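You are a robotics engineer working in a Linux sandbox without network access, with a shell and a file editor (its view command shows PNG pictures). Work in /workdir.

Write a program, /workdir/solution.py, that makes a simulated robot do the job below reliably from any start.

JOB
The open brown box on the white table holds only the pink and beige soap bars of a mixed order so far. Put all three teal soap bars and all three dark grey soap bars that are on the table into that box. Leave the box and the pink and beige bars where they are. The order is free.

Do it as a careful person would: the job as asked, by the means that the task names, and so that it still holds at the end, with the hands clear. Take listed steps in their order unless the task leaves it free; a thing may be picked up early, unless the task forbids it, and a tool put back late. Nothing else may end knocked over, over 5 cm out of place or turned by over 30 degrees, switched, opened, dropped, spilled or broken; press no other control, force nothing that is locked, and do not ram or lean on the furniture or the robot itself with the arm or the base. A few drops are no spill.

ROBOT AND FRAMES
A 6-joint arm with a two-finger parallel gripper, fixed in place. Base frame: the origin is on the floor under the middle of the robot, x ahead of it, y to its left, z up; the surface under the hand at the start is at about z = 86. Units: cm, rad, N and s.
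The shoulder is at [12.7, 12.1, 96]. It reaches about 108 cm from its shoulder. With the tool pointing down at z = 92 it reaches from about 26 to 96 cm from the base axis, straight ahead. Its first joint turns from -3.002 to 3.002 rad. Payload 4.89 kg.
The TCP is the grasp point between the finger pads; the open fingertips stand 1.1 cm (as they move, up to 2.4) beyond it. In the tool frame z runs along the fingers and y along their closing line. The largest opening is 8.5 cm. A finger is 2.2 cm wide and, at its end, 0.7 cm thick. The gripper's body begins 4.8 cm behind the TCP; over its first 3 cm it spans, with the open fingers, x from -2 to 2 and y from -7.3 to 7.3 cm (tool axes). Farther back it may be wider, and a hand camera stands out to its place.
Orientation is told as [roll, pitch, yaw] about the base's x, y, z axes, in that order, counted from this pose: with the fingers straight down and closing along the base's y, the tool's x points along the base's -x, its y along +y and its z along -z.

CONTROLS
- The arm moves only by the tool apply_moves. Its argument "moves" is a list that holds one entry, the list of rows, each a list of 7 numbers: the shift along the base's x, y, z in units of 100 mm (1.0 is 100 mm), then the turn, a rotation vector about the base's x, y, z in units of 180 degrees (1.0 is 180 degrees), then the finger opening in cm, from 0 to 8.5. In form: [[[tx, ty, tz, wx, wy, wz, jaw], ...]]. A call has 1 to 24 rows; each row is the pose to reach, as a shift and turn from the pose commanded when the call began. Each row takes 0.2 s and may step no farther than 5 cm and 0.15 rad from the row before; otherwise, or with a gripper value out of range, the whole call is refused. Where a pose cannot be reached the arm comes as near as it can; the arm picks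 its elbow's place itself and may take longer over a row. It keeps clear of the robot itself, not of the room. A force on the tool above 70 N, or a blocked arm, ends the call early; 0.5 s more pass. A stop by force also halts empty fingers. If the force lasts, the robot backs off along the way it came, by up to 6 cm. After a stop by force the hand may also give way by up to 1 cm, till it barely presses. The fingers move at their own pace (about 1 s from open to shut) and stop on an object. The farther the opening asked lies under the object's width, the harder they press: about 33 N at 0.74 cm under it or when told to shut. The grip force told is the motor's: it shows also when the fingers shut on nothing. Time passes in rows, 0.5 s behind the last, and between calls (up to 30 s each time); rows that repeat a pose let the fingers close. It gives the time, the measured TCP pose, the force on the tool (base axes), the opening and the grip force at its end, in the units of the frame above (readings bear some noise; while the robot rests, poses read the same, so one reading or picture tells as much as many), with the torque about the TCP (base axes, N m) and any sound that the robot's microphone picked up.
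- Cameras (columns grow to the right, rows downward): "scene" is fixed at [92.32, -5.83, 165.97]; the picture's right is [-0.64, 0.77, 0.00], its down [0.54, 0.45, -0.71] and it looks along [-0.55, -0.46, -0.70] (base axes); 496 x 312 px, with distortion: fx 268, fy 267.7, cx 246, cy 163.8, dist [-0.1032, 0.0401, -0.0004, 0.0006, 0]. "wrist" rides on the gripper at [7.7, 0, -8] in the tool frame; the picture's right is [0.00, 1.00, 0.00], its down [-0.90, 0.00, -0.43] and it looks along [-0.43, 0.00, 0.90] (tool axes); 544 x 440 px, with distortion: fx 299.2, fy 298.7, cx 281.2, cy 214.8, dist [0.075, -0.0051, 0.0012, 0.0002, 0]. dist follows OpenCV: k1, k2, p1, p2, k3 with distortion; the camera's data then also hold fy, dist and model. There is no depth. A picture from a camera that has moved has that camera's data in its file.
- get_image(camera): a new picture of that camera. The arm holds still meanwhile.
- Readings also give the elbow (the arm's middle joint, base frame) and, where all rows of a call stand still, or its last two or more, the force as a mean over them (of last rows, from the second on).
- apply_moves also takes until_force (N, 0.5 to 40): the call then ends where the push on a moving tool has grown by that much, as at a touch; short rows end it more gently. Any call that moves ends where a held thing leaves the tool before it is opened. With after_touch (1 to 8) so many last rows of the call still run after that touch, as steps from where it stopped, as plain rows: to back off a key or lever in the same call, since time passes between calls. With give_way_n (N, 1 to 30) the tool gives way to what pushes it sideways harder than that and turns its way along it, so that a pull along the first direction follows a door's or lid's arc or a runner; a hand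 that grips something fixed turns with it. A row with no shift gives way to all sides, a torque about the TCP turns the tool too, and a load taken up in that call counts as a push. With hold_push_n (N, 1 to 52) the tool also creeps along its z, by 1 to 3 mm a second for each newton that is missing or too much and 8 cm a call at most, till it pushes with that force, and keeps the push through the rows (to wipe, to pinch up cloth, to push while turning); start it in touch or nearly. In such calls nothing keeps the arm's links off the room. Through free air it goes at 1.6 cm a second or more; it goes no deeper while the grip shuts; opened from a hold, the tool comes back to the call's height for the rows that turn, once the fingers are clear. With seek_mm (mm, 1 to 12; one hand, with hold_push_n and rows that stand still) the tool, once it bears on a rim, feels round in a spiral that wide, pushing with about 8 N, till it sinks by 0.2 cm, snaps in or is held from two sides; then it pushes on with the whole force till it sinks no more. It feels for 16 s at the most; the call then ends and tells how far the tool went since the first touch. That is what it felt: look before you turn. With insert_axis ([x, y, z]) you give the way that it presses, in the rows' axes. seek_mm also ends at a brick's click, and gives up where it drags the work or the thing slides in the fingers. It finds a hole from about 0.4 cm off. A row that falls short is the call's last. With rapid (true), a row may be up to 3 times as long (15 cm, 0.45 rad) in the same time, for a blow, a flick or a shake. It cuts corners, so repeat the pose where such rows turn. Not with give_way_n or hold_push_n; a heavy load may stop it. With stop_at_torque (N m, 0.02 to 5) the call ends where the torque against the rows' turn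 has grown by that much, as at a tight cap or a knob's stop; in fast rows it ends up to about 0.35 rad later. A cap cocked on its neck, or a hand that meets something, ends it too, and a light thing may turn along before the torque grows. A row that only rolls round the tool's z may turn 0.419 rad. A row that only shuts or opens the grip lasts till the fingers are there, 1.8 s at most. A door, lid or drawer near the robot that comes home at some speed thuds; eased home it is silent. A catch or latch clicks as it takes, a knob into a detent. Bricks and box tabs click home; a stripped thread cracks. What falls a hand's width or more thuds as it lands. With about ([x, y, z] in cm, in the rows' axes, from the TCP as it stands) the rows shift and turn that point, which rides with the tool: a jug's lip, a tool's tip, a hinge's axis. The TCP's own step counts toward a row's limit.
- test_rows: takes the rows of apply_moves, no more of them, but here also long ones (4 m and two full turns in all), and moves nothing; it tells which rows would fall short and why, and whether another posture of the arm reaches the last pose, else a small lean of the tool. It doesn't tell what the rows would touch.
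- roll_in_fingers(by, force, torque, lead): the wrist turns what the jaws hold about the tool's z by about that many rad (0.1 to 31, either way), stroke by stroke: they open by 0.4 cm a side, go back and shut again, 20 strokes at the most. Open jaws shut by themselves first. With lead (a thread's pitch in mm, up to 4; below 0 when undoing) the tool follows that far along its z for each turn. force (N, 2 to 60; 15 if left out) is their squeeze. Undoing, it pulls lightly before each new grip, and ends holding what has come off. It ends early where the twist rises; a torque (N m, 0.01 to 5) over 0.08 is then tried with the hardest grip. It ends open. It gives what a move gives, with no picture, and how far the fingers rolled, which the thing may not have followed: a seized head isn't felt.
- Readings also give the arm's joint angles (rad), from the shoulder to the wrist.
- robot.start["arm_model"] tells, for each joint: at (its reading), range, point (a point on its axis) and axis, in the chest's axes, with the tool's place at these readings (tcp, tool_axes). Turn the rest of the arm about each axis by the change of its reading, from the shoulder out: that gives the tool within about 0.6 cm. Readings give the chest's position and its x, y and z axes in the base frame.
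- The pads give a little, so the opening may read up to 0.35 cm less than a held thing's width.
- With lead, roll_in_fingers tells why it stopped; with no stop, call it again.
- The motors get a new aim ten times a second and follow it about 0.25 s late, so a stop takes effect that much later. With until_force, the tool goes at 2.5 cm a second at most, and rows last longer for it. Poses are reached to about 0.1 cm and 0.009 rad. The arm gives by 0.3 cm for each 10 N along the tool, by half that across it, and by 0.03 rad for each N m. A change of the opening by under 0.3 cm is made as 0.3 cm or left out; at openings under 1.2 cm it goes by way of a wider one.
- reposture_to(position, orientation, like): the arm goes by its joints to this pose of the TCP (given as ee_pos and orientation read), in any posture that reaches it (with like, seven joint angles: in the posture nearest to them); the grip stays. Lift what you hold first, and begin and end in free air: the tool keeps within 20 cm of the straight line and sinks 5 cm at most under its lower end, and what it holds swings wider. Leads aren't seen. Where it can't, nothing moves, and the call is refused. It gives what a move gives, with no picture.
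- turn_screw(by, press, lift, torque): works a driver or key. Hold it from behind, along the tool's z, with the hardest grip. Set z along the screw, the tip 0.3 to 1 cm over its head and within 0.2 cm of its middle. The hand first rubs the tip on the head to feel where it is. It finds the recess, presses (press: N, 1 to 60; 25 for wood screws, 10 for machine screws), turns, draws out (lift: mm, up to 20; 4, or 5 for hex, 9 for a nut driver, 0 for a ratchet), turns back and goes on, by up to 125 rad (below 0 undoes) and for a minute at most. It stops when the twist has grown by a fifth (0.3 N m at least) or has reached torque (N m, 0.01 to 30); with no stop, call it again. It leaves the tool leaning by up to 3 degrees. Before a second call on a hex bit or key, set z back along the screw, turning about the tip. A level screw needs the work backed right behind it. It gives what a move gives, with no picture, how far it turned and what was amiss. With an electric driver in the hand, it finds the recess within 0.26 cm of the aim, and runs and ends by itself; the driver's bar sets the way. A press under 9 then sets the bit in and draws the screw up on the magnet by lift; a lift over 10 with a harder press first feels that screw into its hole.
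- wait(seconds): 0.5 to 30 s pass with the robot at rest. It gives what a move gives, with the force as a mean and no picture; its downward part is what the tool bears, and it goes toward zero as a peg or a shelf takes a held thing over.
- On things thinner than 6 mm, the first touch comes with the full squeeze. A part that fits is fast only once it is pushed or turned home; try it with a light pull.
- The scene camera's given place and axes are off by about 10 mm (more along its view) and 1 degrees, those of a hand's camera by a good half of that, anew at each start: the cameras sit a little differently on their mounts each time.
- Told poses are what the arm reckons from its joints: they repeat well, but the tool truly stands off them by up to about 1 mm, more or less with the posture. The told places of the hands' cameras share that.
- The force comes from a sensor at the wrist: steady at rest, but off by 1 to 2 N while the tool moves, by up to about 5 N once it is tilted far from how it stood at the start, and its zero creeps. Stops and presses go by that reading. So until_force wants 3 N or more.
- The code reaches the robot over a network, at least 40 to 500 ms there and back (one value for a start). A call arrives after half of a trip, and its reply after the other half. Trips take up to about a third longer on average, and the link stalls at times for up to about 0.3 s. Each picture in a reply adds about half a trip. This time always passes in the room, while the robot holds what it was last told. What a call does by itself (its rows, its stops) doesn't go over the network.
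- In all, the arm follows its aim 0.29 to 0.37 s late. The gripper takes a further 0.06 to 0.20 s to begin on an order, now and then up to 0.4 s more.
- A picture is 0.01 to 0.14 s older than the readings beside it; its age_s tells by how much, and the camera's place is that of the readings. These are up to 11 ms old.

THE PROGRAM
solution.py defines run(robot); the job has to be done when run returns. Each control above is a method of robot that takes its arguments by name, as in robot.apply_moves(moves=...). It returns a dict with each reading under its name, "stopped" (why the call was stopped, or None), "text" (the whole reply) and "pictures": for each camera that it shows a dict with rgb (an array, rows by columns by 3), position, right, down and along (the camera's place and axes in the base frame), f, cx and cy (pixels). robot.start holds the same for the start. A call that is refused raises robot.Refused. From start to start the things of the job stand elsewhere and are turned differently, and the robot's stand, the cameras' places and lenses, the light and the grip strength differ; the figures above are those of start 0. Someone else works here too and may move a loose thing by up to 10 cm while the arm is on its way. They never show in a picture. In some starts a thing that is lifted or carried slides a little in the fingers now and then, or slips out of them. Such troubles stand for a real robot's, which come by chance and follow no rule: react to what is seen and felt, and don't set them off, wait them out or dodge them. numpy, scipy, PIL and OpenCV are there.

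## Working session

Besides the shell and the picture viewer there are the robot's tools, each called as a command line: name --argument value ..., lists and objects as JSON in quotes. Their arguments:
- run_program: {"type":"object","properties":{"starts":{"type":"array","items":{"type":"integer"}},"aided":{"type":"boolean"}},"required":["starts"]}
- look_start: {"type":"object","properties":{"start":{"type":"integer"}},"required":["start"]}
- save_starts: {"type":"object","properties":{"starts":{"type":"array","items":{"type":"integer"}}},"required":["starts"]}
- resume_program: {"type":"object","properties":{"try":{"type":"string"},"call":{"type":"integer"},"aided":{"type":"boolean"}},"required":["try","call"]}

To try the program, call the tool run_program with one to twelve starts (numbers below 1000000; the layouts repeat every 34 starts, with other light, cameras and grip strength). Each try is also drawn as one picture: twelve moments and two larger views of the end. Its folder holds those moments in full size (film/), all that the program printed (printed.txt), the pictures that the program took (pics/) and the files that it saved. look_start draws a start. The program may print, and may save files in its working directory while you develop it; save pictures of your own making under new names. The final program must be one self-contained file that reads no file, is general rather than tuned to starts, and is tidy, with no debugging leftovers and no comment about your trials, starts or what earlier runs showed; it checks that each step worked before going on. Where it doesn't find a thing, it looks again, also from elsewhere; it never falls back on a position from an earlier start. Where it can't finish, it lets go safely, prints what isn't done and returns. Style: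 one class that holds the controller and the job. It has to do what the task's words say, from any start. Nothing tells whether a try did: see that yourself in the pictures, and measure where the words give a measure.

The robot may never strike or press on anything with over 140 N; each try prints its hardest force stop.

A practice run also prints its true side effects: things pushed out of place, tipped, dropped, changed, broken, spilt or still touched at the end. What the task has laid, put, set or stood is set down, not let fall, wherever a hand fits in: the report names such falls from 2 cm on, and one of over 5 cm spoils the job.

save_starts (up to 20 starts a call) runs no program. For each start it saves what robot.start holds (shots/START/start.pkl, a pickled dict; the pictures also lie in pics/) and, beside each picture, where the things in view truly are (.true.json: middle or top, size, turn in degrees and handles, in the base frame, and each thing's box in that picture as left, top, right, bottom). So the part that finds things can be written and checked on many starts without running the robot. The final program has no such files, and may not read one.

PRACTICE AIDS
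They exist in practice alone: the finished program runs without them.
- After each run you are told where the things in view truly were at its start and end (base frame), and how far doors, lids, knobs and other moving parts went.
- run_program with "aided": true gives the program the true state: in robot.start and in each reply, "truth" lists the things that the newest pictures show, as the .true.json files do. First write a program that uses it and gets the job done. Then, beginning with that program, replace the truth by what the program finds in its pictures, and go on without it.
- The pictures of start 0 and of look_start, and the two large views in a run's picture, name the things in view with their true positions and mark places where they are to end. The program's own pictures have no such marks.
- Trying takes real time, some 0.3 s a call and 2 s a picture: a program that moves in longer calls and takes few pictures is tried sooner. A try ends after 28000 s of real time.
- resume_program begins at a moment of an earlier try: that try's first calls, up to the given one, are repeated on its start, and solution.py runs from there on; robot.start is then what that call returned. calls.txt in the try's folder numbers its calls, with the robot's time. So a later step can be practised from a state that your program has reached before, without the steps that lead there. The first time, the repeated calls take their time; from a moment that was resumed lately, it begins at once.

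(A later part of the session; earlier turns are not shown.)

View /workdir/tmp/s0.png

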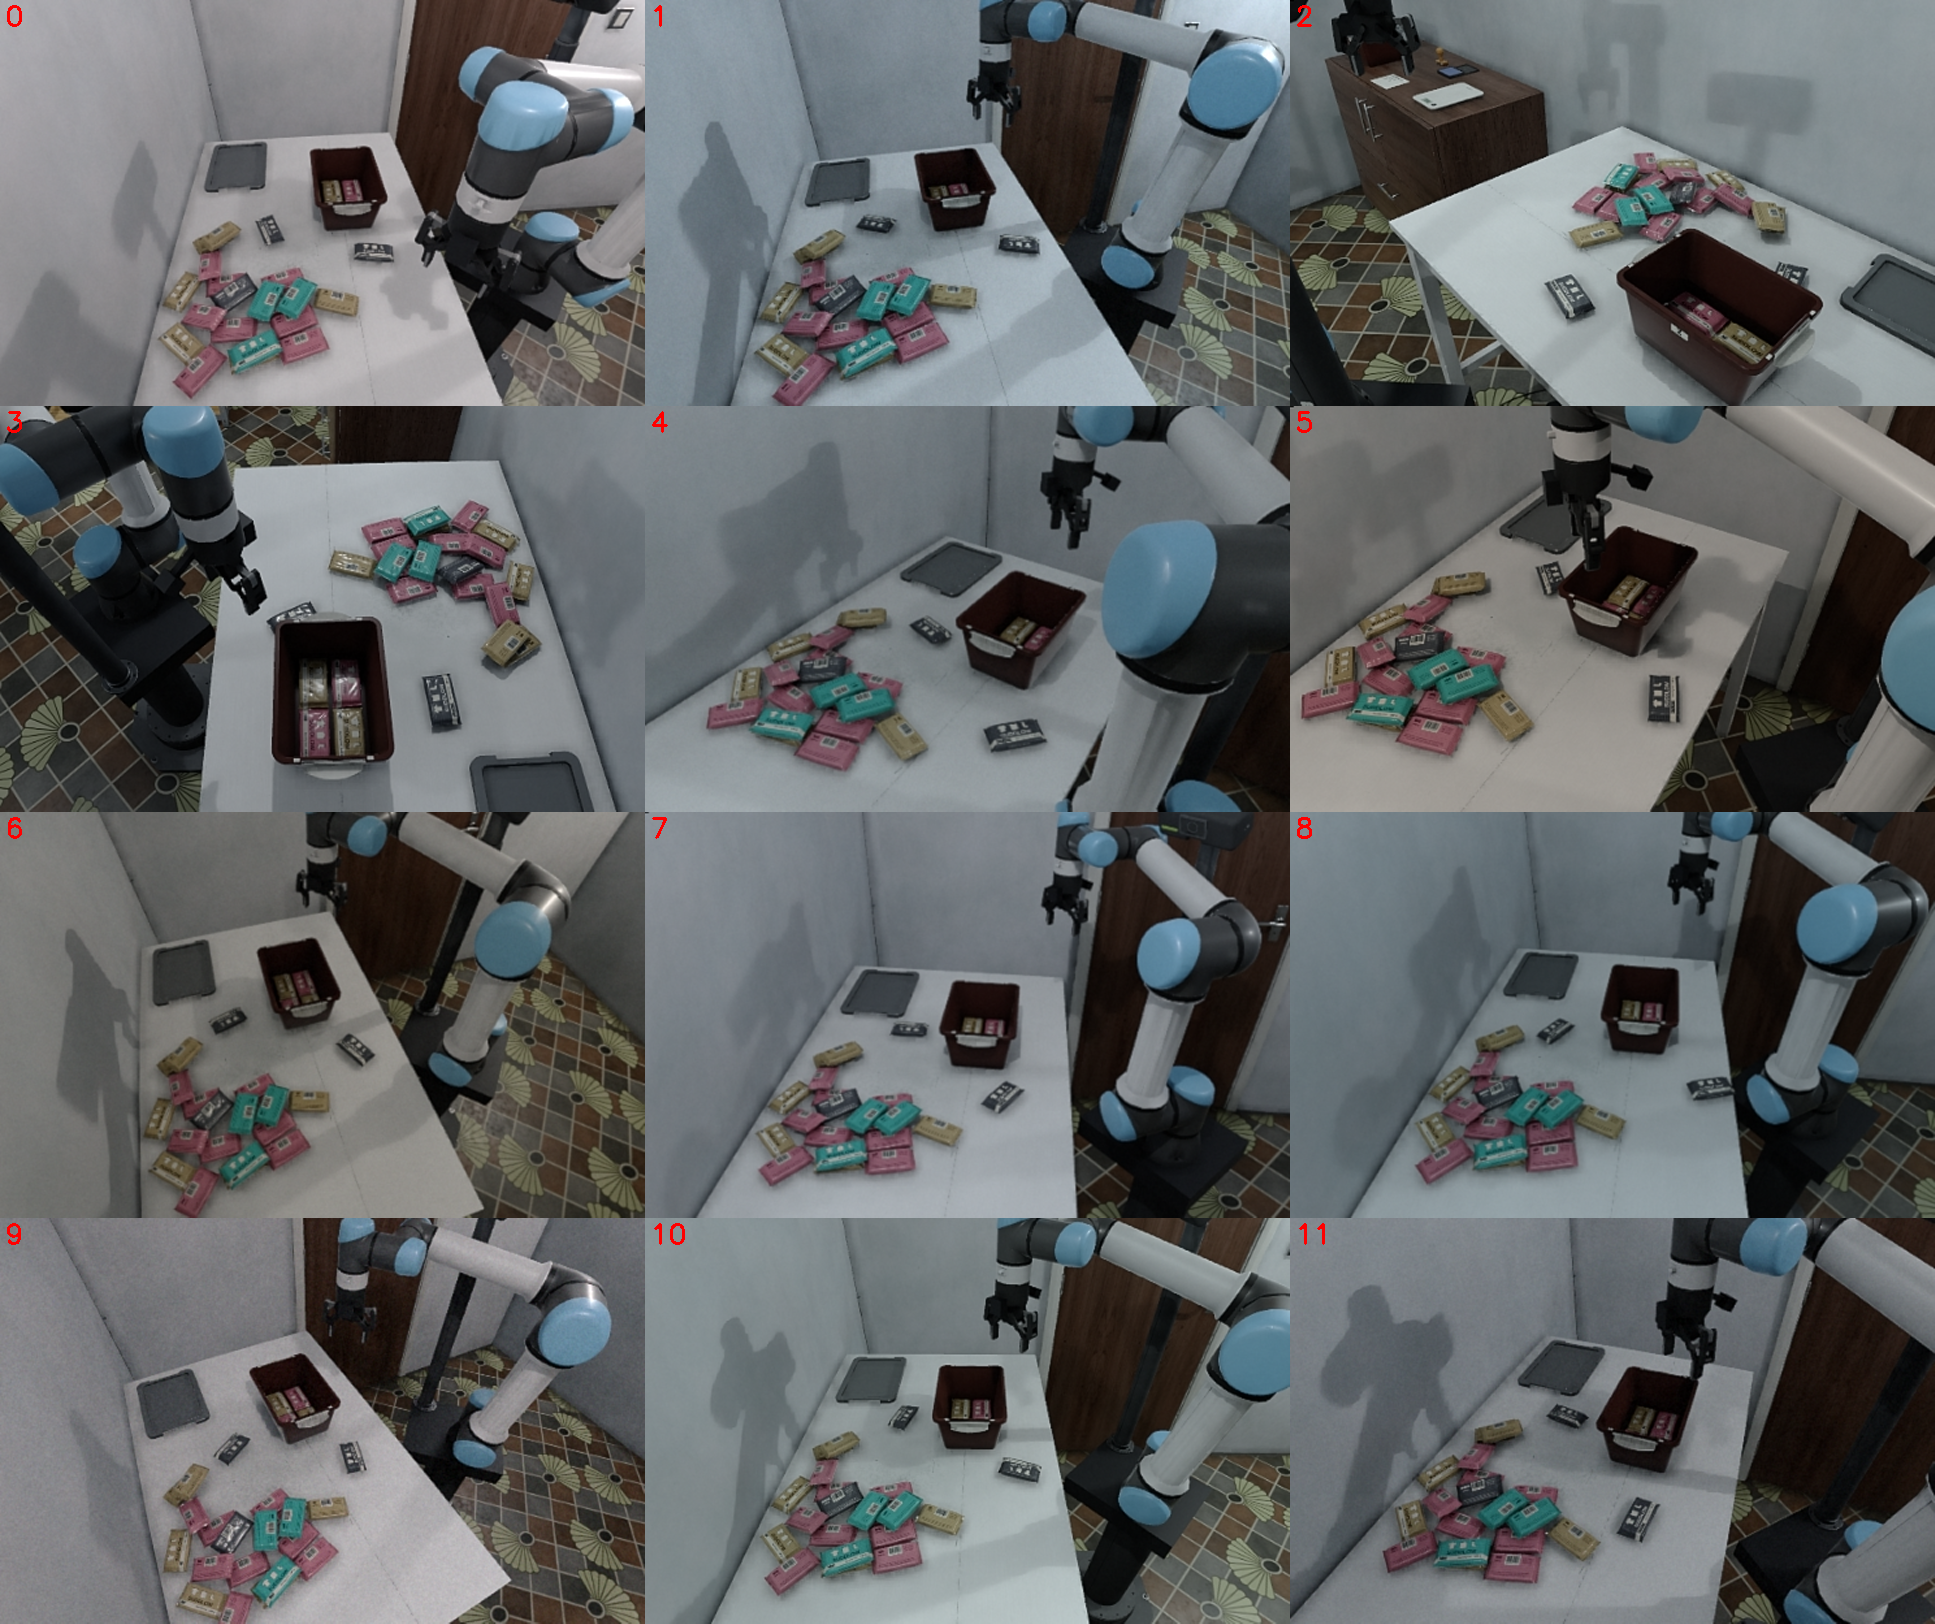

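View /workdir/tmp/s1.png

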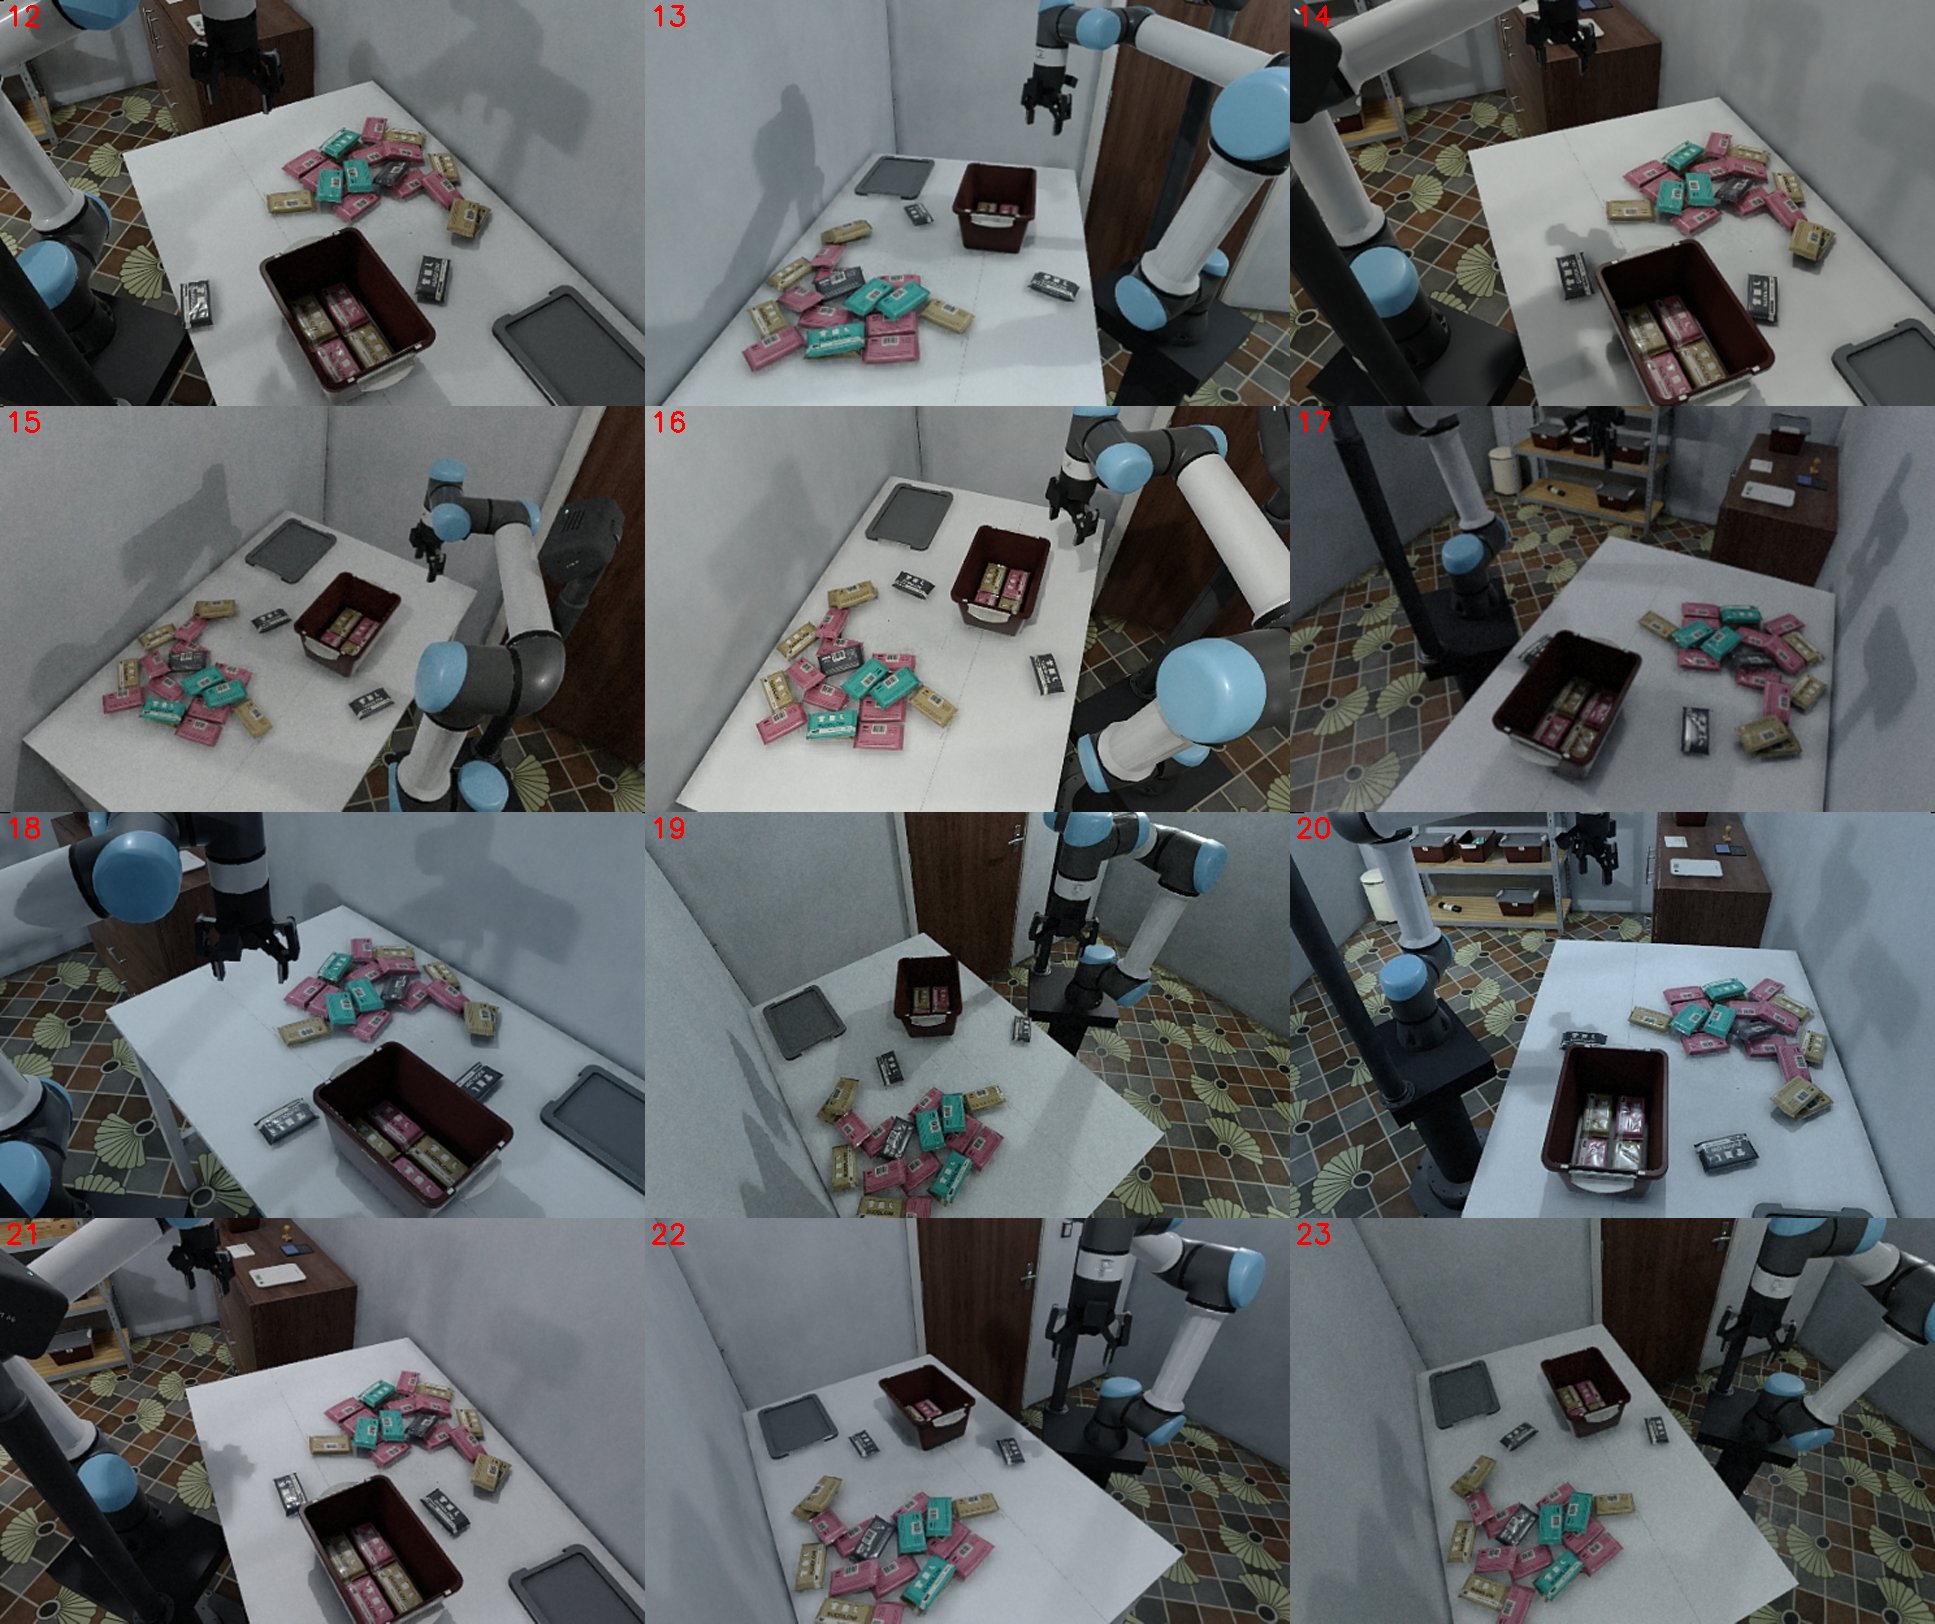

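View /workdir/tmp/s2.png

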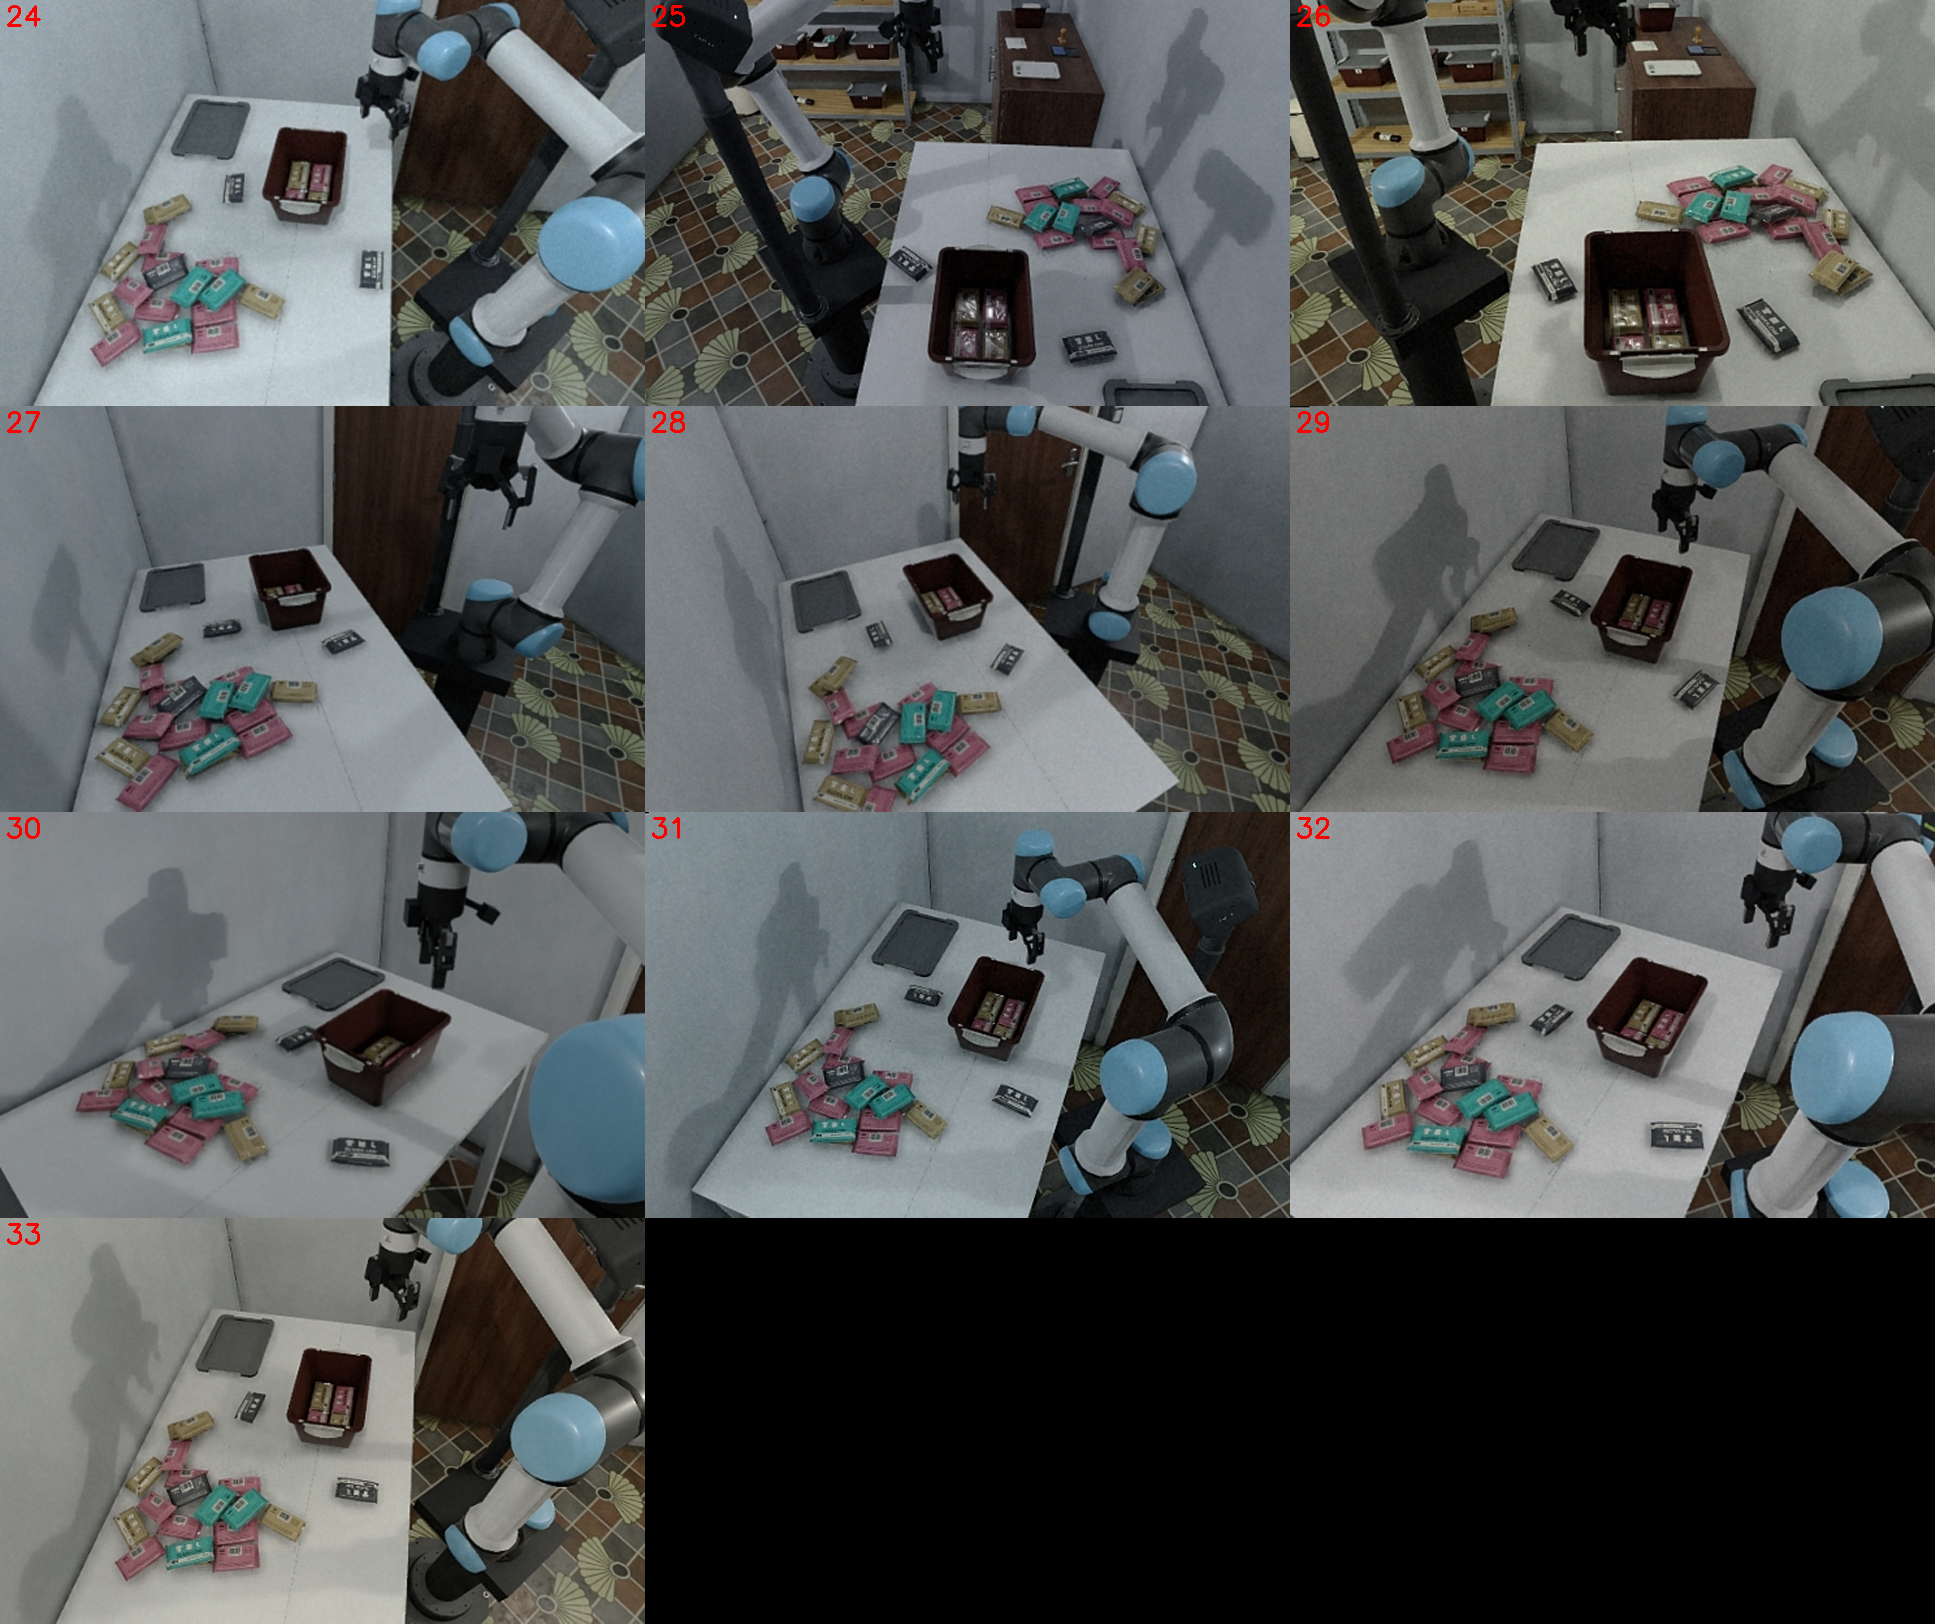

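```bash
cd /workdir; python3 - <<'E'
import pickle,json,os
for i in range(34):
    f=f'/workdir/shots/{i}/pics/000_scene.true.json'
    if not os.path.exists(f): continue
    t=json.load(open(f))['things']
    s=f'{i}: '
    for x in t:
        if 'latch' in x['name']: continue
        if x['name']=='soap bar' and abs(x['centre'][2]-87.3)<0.11: continue
        s+=f"{x['name'][:4]}{x['centre']} {x['yaw']:.0f}/{x['tilt']} "
    print(s.replace(', ',','))
E
```

```text
1: soap[35.6,-71.8,87.0] -72/0 stor[14.9,-57.3,93.0] -135/0 soap[20.6,-30.6,87.0] -66/0 soap[52.7,-43.4,89.1] -167/180 soap[58.3,-48.9,89.1] 23/180 soap[69.5,-41.1,89.1] 160/0 soap[62.3,-56.8,88.6] 167/159 
2: soap[38.2,-82.6,87.0] 152/0 stor[21.9,-64.3,93.0] -135/0 soap[33.1,-38.3,87.0] -150/0 soap[59.8,-50.5,89.1] -167/180 soap[65.4,-56.0,89.1] 23/180 soap[76.6,-48.1,89.1] 160/0 soap[69.4,-63.8,88.6] 167/159 
3: soap[35.6,-76.5,87.0] 48/0 stor[18.4,-60.8,93.0] -135/0 soap[28.4,-40.0,87.0] -20/0 soap[56.3,-47.0,89.1] -167/180 soap[61.9,-52.4,89.1] 23/180 soap[73.0,-44.6,89.1] 160/0 soap[65.9,-60.3,88.6] 167/159 
4: soap[35.4,-69.6,87.0] -60/0 stor[14.9,-57.3,93.0] -135/0 soap[23.8,-31.4,87.0] -179/0 soap[52.7,-43.4,89.1] -167/180 soap[58.3,-48.9,89.1] 23/180 soap[69.5,-41.1,89.1] 160/0 soap[62.3,-56.8,88.6] 167/159 
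6: soap[34.2,-72.8,87.0] -29/0 stor[14.9,-57.3,93.0] -135/0 soap[24.6,-31.4,87.0] 71/0 soap[52.7,-43.4,89.1] -167/180 soap[58.3,-48.9,89.1] 23/180 soap[69.5,-41.1,89.1] 160/0 soap[62.3,-56.8,88.6] 167/159 
7: soap[35.4,-76.3,87.0] -43/0 stor[21.9,-57.3,93.0] -135/0 soap[32.7,-34.9,87.0] -167/0 soap[59.8,-43.4,89.1] -167/180 soap[65.4,-48.9,89.1] 23/180 soap[76.6,-41.1,89.1] 160/0 soap[69.4,-56.8,88.6] 167/159 
8: soap[44.1,-64.0,87.0] -166/0 stor[21.9,-50.2,93.0] -135/0 soap[24.3,-19.4,87.0] 152/0 soap[59.8,-36.4,89.1] -167/180 soap[65.4,-41.8,89.1] 23/180 soap[76.6,-34.0,89.1] 160/0 soap[69.4,-49.7,88.6] 167/159 
9: soap[39.2,-74.5,87.0] -12/0 stor[18.4,-60.8,93.0] -135/0 soap[30.1,-36.9,87.0] -151/0 soap[56.3,-47.0,89.1] -167/180 soap[61.9,-52.4,89.1] 23/180 soap[73.0,-44.6,89.1] 160/0 soap[65.9,-60.3,88.6] 167/159 
10: soap[39.5,-71.4,87.0] 27/0 stor[25.5,-53.7,93.0] -135/0 soap[29.6,-29.1,87.0] -62/0 soap[63.3,-39.9,89.1] -167/180 soap[68.9,-45.4,89.1] 23/180 soap[80.1,-37.5,89.1] 160/0 soap[72.9,-53.2,88.6] 167/159 
11: soap[39.3,-75.6,87.0] 125/0 stor[21.9,-57.3,93.0] -135/0 soap[37.5,-33.9,87.0] -141/0 soap[59.8,-43.4,89.1] -167/180 soap[65.4,-48.9,89.1] 23/180 soap[76.6,-41.1,89.1] 160/0 soap[69.4,-56.8,88.6] 167/159 
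12: soap[37.8,-68.4,87.0] 1/0 stor[18.4,-53.7,93.0] -135/0 soap[16.6,-23.6,87.0] -150/0 soap[56.3,-39.9,89.1] -167/180 soap[61.9,-45.4,89.1] 23/180 soap[73.0,-37.5,89.1] 160/0 soap[65.9,-53.2,88.6] 167/159 
13: soap[37.4,-68.4,87.0] -100/0 stor[21.9,-50.2,93.0] -135/0 soap[26.9,-21.7,87.0] 116/0 soap[59.8,-36.4,89.1] -167/180 soap[65.4,-41.8,89.1] 23/180 soap[76.6,-34.0,89.1] 160/0 soap[69.4,-49.7,88.6] 167/159 
15: soap[42.9,-69.4,87.0] -161/0 stor[21.9,-57.3,93.0] -135/0 soap[20.5,-33.9,87.0] -163/0 soap[59.8,-43.4,89.1] -167/180 soap[65.4,-48.9,89.1] 23/180 soap[76.6,-41.1,89.1] 160/0 soap[69.4,-56.8,88.6] 167/159 
16: soap[35.3,-72.8,87.0] 125/0 stor[14.9,-57.3,93.0] -135/0 soap[16.8,-30.3,87.0] 72/0 soap[52.7,-43.4,89.1] -167/180 soap[58.3,-48.9,89.1] 23/180 soap[69.5,-41.1,89.1] 160/0 soap[62.3,-56.8,88.6] 167/159 
17: soap[46.5,-68.6,87.0] -121/0 stor[21.9,-57.3,93.0] -135/0 soap[20.2,-33.4,87.0] -149/0 soap[59.8,-43.4,89.1] -167/180 soap[65.4,-48.9,89.1] 23/180 soap[76.6,-41.1,89.1] 160/0 soap[69.4,-56.8,88.6] 167/159 
19: soap[53.7,-65.5,87.0] 30/0 stor[27.7,-57.4,93.0] 12/0 soap[32.3,-25.1,87.0] -3/0 soap[66.9,-43.5,89.1] -167/180 soap[72.5,-48.9,89.1] 23/180 soap[83.6,-41.1,89.1] 160/0 soap[76.5,-56.8,88.6] 167/159 
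21: soap[37.5,-68.6,87.0] -125/0 stor[15.6,-57.3,93.0] -131/0 soap[27.7,-33.0,87.0] 44/0 soap[52.7,-43.5,89.1] -167/180 soap[58.3,-48.9,89.1] 23/180 soap[69.5,-41.1,89.1] 160/0 soap[62.3,-56.8,88.6] 167/159 
22: soap[32.7,-77.9,87.0] 46/0 stor[18.4,-60.8,93.0] -135/0 soap[27.0,-32.4,87.0] 22/0 soap[56.3,-47.0,89.1] -167/180 soap[61.9,-52.4,89.1] 23/180 soap[73.0,-44.6,89.1] 160/0 soap[65.9,-60.3,88.6] 167/159 
23: soap[45.0,-75.9,87.0] 158/0 stor[25.5,-60.8,93.0] -135/0 soap[26.8,-35.3,87.0] 28/0 soap[63.3,-47.0,89.1] -167/180 soap[68.9,-52.4,89.1] 23/180 soap[80.1,-44.6,89.1] 160/0 soap[72.9,-60.3,88.6] 167/159 
24: soap[39.2,-79.6,87.0] 55/0 stor[21.9,-64.3,93.0] -135/0 soap[24.8,-32.2,87.0] -135/0 soap[59.8,-50.5,89.1] -167/180 soap[65.4,-56.0,89.1] 23/180 soap[76.6,-48.1,89.1] 160/0 soap[69.4,-63.8,88.6] 167/159 
25: soap[33.9,-74.0,87.0] -32/0 stor[18.4,-53.7,93.0] -135/0 soap[17.9,-26.7,87.0] 97/0 soap[56.3,-39.9,89.1] -167/180 soap[61.9,-45.4,89.1] 23/180 soap[73.0,-37.5,89.1] 160/0 soap[65.9,-53.2,88.6] 167/159 
27: soap[42.2,-68.5,87.0] -45/0 stor[21.9,-57.3,93.0] -135/0 soap[30.3,-33.4,87.0] -31/0 soap[59.8,-43.5,89.1] -167/180 soap[65.4,-48.9,89.1] 23/180 soap[76.5,-41.1,89.1] 160/0 soap[69.4,-56.8,88.6] 167/159 
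28: soap[43.5,-70.3,87.0] -133/0 stor[25.5,-53.7,93.0] -135/0 soap[39.1,-28.6,87.0] -11/0 soap[63.3,-39.9,89.1] -167/180 soap[68.9,-45.4,89.1] 23/180 soap[80.1,-37.5,89.1] 160/0 soap[72.9,-53.2,88.6] 167/159 
29: soap[33.5,-71.2,87.0] 118/0 stor[18.4,-53.7,93.0] -135/0 soap[16.3,-28.6,87.0] 19/0 soap[56.3,-39.9,89.1] -167/180 soap[61.9,-45.4,89.1] 23/180 soap[73.0,-37.5,89.1] 160/0 soap[65.9,-53.2,88.6] 167/159 
30: soap[45.8,-74.4,87.0] 38/0 stor[25.5,-60.8,93.0] -135/0 soap[33.3,-34.3,87.0] 171/0 soap[63.3,-47.0,89.1] -167/180 soap[68.9,-52.4,89.1] 23/180 soap[80.1,-44.6,89.1] 160/0 soap[72.9,-60.3,88.6] 167/159 
31: soap[34.2,-73.5,87.0] -41/0 stor[18.4,-53.7,93.0] -135/0 soap[25.3,-27.6,87.0] 127/0 soap[56.3,-39.9,89.1] -167/180 soap[61.9,-45.4,89.1] 23/180 soap[73.0,-37.5,89.1] 160/0 soap[65.9,-53.2,88.6] 167/159 
32: soap[44.4,-71.0,87.0] -145/0 stor[21.9,-57.3,93.0] -135/0 soap[26.4,-27.5,87.0] -21/0 soap[59.8,-43.4,89.1] -167/180 soap[65.4,-48.9,89.1] 23/180 soap[76.6,-41.1,89.1] 160/0 soap[69.4,-56.8,88.6] 167/159 
33: soap[41.0,-73.7,87.0] 37/0 stor[21.9,-57.3,93.0] -135/0 soap[31.7,-31.7,87.0] -45/0 soap[59.8,-43.4,89.1] -167/180 soap[65.4,-48.9,89.1] 23/180 soap[76.6,-41.1,89.1] 160/0 soap[69.4,-56.8,88.6] 167/159 
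```

```bash
cd /workdir; cat > base.py <<'E'
import pickle
import numpy as np
from scipy.spatial.transform import Rotation as Rot
DOWN = np.diag([-1.0, 1.0, -1.0])
def rot_of(r): return Rot.from_euler('xyz', r['orientation']).as_matrix() @ DOWN
def tool(yaw, pitch=0.0, roll=0.0):
    return Rot.from_euler('xyz', [roll, pitch, yaw]).as_matrix() @ DOWN
class Arm:
    def __init__(s, robot):
        s.robot = robot; s.r = robot.start; s.p = np.array(s.r['ee_pos']); s.R = rot_of(s.r); s.jaw = 8.5; s.log = []
    def move(s, p, R, jaw=None, step=4.0, turn=0.13, **kw):
        jaw = s.jaw if jaw is None else jaw
        p = np.array(p, float)
        d = p - s.p; w = Rot.from_matrix(R @ s.R.T).as_rotvec()
        n = int(max(1, np.ceil(np.linalg.norm(d) / step), np.ceil(np.linalg.norm(w) / turn)))
        k = 0
        while k < n:
            m = min(23, n - k)
            rows = [[*(d * i / n / 10), *(w * i / n / np.pi), jaw] for i in range(1, m + 1)]
            rows.append(rows[-1])
            s.r = s.robot.apply_moves(moves=[rows], **kw); k += m
            if s.r['stopped']:
                print('stopped', s.r['stopped']); s.p = np.array(s.r['ee_pos']); s.R = rot_of(s.r); s.jaw = jaw
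                return s.r
        s.p, s.R, s.jaw = p, R, jaw
        return s.r
    def shot(s, cam='wrist', tag=''):
        r = s.robot.get_image(camera=cam)
        s.log.append(dict(tag=tag, cam=cam, r=r, last=s.r))
        return r
    def save(s): pickle.dump(s.log, open('log.pkl', 'wb'))
E
cat base.py > solution.py; cat >> solution.py <<'E'
def run(robot):
    a = Arm(robot)
    T = robot.start['truth']
    print(T)
    things = T['things'] if isinstance(T, dict) else T
    box = [t for t in things if t['name'] == 'storage box'][0]
    c = np.array(box['centre'])
    heap = c + [45, 9, -4]
    def view(target, dist, yaw, pitch, tag):
        R = tool(yaw, pitch)
        along = R @ np.array([-0.43, 0, 0.903])
        cam = np.array(target) - dist * along
        p = cam - R @ np.array([7.7, 0, -8])
        r = a.move(p, R)
        print(tag, np.round(p, 1), r['text'], list(r.keys()), list(r['pictures'].keys()))
        r = a.shot(tag=tag)
        print(r['text'], list(r.keys()))
    view([c[0], c[1], 88], 38, -0.785, 0.44, 'box')
    a.shot('scene')
    view(heap, 38, -0.785, 0.44, 'heap')
    view(heap, 25, -0.785, 0.44, 'heap')
    view(heap, 25, -0.785, 0.0, 'heap')
    a.shot('scene')
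    view(heap, 25, 0.785, 0.0, 'heap')
    a.shot('scene')
    view(heap, 25, -2.3, 0.0, 'heap')
    a.shot('scene')
    a.save()
E
```

```text
(no output)
```

run_program --starts '[4]' --aided true

```text
start 4: the program ran to its end; ended at 20 s after 17 calls; force stops 0; side effects: none; picture: runs/004_start4/film.png
truly, at the start (base frame, cm): soap bar middle [35.4, -69.6, 87.0], turned -60.0 degrees; storage box middle [14.9, -57.3, 93.0], turned -135.0 degrees; soap bar middle [23.8, -31.4, 87.0], turned -179.0 degrees; soap bar middle [52.7, -43.4, 89.1], turned -167.0 degrees; soap bar middle [58.3, -48.9, 89.1], turned 23.0 degrees; soap bar middle [69.5, -41.1, 89.1], turned 160.0 degrees; soap bar middle [62.3, -56.8, 88.6], turned 167.0 degrees; left box-two latch middle [25.4, -46.8, 98.2], turned to 170.0 degrees (shut 0.0, open 170.0); right box-two latch middle [4.4, -67.8, 98.2], turned to 170.0 degrees (shut 0.0, open 170.0); soap bar middle [16.5, -50.7, 87.3], turned -135.0 degrees; soap bar middle [8.3, -59.0, 87.3], turned -135.0 degrees; soap bar middle [21.5, -55.6, 87.3], turned -135.0 degrees; soap bar middle [13.2, -63.9, 87.3], turned -135.0 degrees
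truly, at the end (base frame, cm): 
truly, parts that move: left box-two latch turns from 0 (shut) to 170 (open) degrees: 170 at the start, 170 to 170 on the way, 170 at the end; right box-two latch turns from 0 (shut) to 170 (open) degrees: 170 at the start, 170 to 170 on the way, 170 at the end
0], [0.0, 1.0, 0.0], [0.0, 0.0, 1.0]] ['stopped', 'text', 'time_s', 'ee_pos', 'orientation', 'force', 'ft_torque', 'width', 'gripper_force', 'joint angles', 'elbow', "joints allow a turn about the tool's z of", 'chest position', 'chest axes', 'truth', 'pictures'] []
taken ['stopped', 'text', 'taken', 'truth', 'pictures']
heap [ 57.7 -46.1 103.6] time_s: 8.8
ee_pos: [42.59, -49.0, 103.19]
orientation: [-0.001, -0.005, -0.787]
force: [0.1, -0.3, 0.7]
ft_torque: [0.04, 0.04, 0.02]
width: 8.51
gripper_force: 0.1
joint angles: [-1.15, 0.274, 0.0, 1.543, 1.822, 1.571, -0.363]
elbow: [11.3, -10.19, 136.9]
joints allow a turn about the tool's z of: [3.316, -2.618]
chest position: [0.01, 0.01, 95.99]
chest axes: [[1.0, 0.0, 0.0], [0.0, 1.0, 0.0], [0.0, 0.0, 1.0]] ['stopped', 'text', 'time_s', 'ee_pos', 'orientation', 'force', 'ft_torque', 'width', 'gripper_force', 'joint angles', 'elbow', "joints allow a turn about the tool's z of", 'chest position', 'chest axes', 'truth', 'pictures'] []
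taken ['stopped', 'text', 'taken', 'truth', 'pictures']
heap [ 57.7 -50.5 103.6] time_s: 12.6
ee_pos: [42.6, -53.33, 103.19]
orientation: [0.0, -0.003, 0.787]
force: [0.5, 0.6, 0.8]
ft_torque: [-0.12, 0.1, 0.01]
width: 8.51
gripper_force: 0.1
joint angles: [-1.18, 0.361, 0.0, 1.424, 1.784, 1.567, -1.967]
elbow: [12.4, -13.61, 135.8]
joints allow a turn about the tool's z of: [4.887, -1.047]
chest position: [0.02, -0.0, 95.99]
chest axes: [[1.0, 0.0, 0.0], [0.0, 1.0, 0.0], [0.0, 0.0, 1.0]] ['stopped', 'text', 'time_s', 'ee_pos', 'orientation', 'force', 'ft_torque', 'width', 'gripper_force', 'joint angles', 'elbow', "joints allow a turn about the tool's z of", 'chest position', 'chest axes', 'truth', 'pictures'] []
taken ['stopped', 'text', 'taken', 'truth', 'pictures']
heap [ 61.9 -46.  103.6] time_s: 19.5
ee_pos: [46.81, -48.94, 103.16]
orientation: [-0.004, -0.003, -2.3]
force: [0.2, 0.3, 0.9]
ft_torque: [-0.06, 0.03, 0.02]
width: 8.51
gripper_force: 0.0
joint angles: [-1.086, 0.339, 0.0, 1.456, 1.792, 1.576, 1.215]
elbow: [13.2, -12.19, 136.1]
joints allow a turn about the tool's z of: [1.745, -4.189]
chest position: [0.02, -0.0, 95.99]
chest axes: [[1.0, 0.0, 0.0], [0.0, 1.0, 0.0], [0.0, 0.0, 1.0]] ['stopped', 'text', 'time_s', 'ee_pos', 'orientation', 'force', 'ft_torque', 'width', 'gripper_force', 'joint angles', 'elbow', "joints allow a turn about the tool's z of", 'chest position', 'chest axes', 'truth', 'pictures'] []
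taken ['stopped', 'text', 'taken', 'truth', 'pictures']
```

```bash
cd /workdir; ls runs/004_start4 runs/004_start4/pics; cat runs/004_start4/calls.txt; cut -c1-250 runs/004_start4/printed.txt | head -60
```

```text
runs/004_start4:
calls.txt
film
film.png
log.pkl
pics
printed.txt
solution.py

runs/004_start4/pics:
000_scene.json
000_scene.png
000_wrist.json
000_wrist.png
002_wrist.json
002_wrist.png
003_scene.json
003_scene.png
005_wrist.json
005_wrist.png
007_wrist.json
007_wrist.png
010_wrist.json
010_wrist.png
011_scene.json
011_scene.png
013_wrist.json
013_wrist.png
014_scene.json
014_scene.png
018_wrist.json
018_wrist.png
019_scene.json
019_scene.png
1 2.3 s apply_moves
2 2.4 s get_image
3 2.5 s get_image
4 5.1 s apply_moves
5 5.2 s get_image
6 7.0 s apply_moves
7 7.0 s get_image
8 8.8 s apply_moves
9 8.9 s get_image
10 9.0 s get_image
11 12.6 s apply_moves
12 12.7 s get_image
13 12.8 s get_image
14 18.4 s apply_moves
15 19.5 s apply_moves
16 19.6 s get_image
17 19.7 s get_image
[{'name': 'soap bar', 'centre': [35.4, -69.6, 87.0], 'size': [11.5, 6.1, 2.1], 'yaw': -60.0, 'tilt': 0, 'foot_top_z': [86.0, 88.1]}, {'name': 'storage box', 'centre': [14.9, -57.3, 93.0], 'size': [28.7, 21.1, 14.0], 'yaw': -135.0, 'tilt': 0, 'foot_to
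box [ 17.3 -59.7 115.5] time_s: 2.3
ee_pos: [17.3, -59.68, 115.46]
orientation: [-0.002, 0.443, -0.784]
force: [1.6, -0.1, 0.0]
ft_torque: [0.01, 0.19, 0.08]
width: 8.51
gripper_force: 0.0
joint angles: [-1.492, 0.497, 0.0, 0.885, 1.038, 1.855, -0.66]
elbow: [8.31, -20.2, 133.4]
joints allow a turn about the tool's z of: [3.665, -2.269]
chest position: [0.02, -0.0, 95.99]
chest axes: [[1.0, 0.0, 0.0], [0.0, 1.0, 0.0], [0.0, 0.0, 1.0]] ['stopped', 'text', 'time_s', 'ee_pos', 'orientation', 'force', 'ft_torque', 'width', 'gripper_force', 'joint angles', 'elbow', "joints allow a turn about the tool's z of", 'chest positi
taken ['stopped', 'text', 'taken', 'truth', 'pictures']
heap [ 62.3 -50.7 116.5] time_s: 5.1
ee_pos: [47.23, -53.58, 116.07]
orientation: [-0.002, 0.436, -0.789]
force: [0.5, -0.5, 0.6]
ft_torque: [0.05, 0.03, 0.02]
width: 8.51
gripper_force: 0.1
joint angles: [-1.072, 0.962, 0.0, 0.019, 0.56, 1.691, -0.258]
elbow: [23.3, -30.3, 120.3]
out of reach, approached as far as the arm can: row 9 (row 9: joint 3 at its end (1 is at the shoulder); short by 3.9 cm and 0.0 rad)
joints allow a turn about the tool's z of: [3.316, -2.793]
chest position: [0.02, -0.0, 95.99]
chest axes: [[1.0, 0.0001, 0.0], [-0.0001, 1.0, 0.0], [0.0, 0.0, 1.0]] ['stopped', 'text', 'time_s', 'ee_pos', 'orientation', 'force', 'ft_torque', 'width', 'gripper_force', 'joint angles', 'elbow', 'out of reach, approached as far as the arm can', "
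taken ['stopped', 'text', 'taken', 'truth', 'pictures']
heap [ 62.3 -50.7 103.5] time_s: 7.0
ee_pos: [47.2, -53.65, 103.07]
orientation: [0.0, 0.44, -0.789]
force: [1.3, 0.2, 0.3]
ft_torque: [-0.03, 0.12, 0.08]
width: 8.51
gripper_force: 0.0
joint angles: [-1.072, 0.733, 0.0, 0.799, 1.108, 1.691, -0.258]
elbow: [20.2, -24.61, 127.62]
joints allow a turn about the tool's z of: [3.316, -2.793]
chest position: [0.02, -0.0, 95.99]
chest axes: [[1.0, 0.0, 0.0], [0.0, 1.0, 0.0], [0.0, 0.0, 1.0]] ['stopped', 'text', 'time_s', 'ee_pos', 'orientation', 'force', 'ft_torque', 'width', 'gripper_force', 'joint angles', 'elbow', "joints allow a turn about the tool's z of", 'chest positi
taken ['stopped', 'text', 'taken', 'truth', 'pictures']
heap [ 57.7 -46.1 103.6] time_s: 8.8
ee_pos: [42.59, -49.0, 103.19]
orientation: [-0.001, -0.005, -0.787]
force: [0.1, -0.3, 0.7]
ft_torque: [0.04, 0.04, 0.02]
width: 8.51
gripper_force: 0.1
joint angles: [-1.15, 0.274, 0.0, 1.543, 1.822, 1.571, -0.363]
elbow: [11.3, -10.19, 136.9]
joints allow a turn about the tool's z of: [3.316, -2.618]
chest position: [0.01, 0.01, 95.99]
chest axes: [[1.0, 0.0, 0.0], [0.0, 1.0, 0.0], [0.0, 0.0, 1.0]] ['stopped', 'text', 'time_s', 'ee_pos', 'orientation', 'force', 'ft_torque', 'width', 'gripper_force', 'joint angles', 'elbow', "joints allow a turn about the tool's z of", 'chest positi
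taken ['stopped', 'text', 'taken', 'truth', 'pictures']
heap [ 57.7 -50.5 103.6] time_s: 12.6
ee_pos: [42.6, -53.33, 103.19]
orientation: [0.0, -0.003, 0.787]
force: [0.5, 0.6, 0.8]
ft_torque: [-0.12, 0.1, 0.01]
width: 8.51
```

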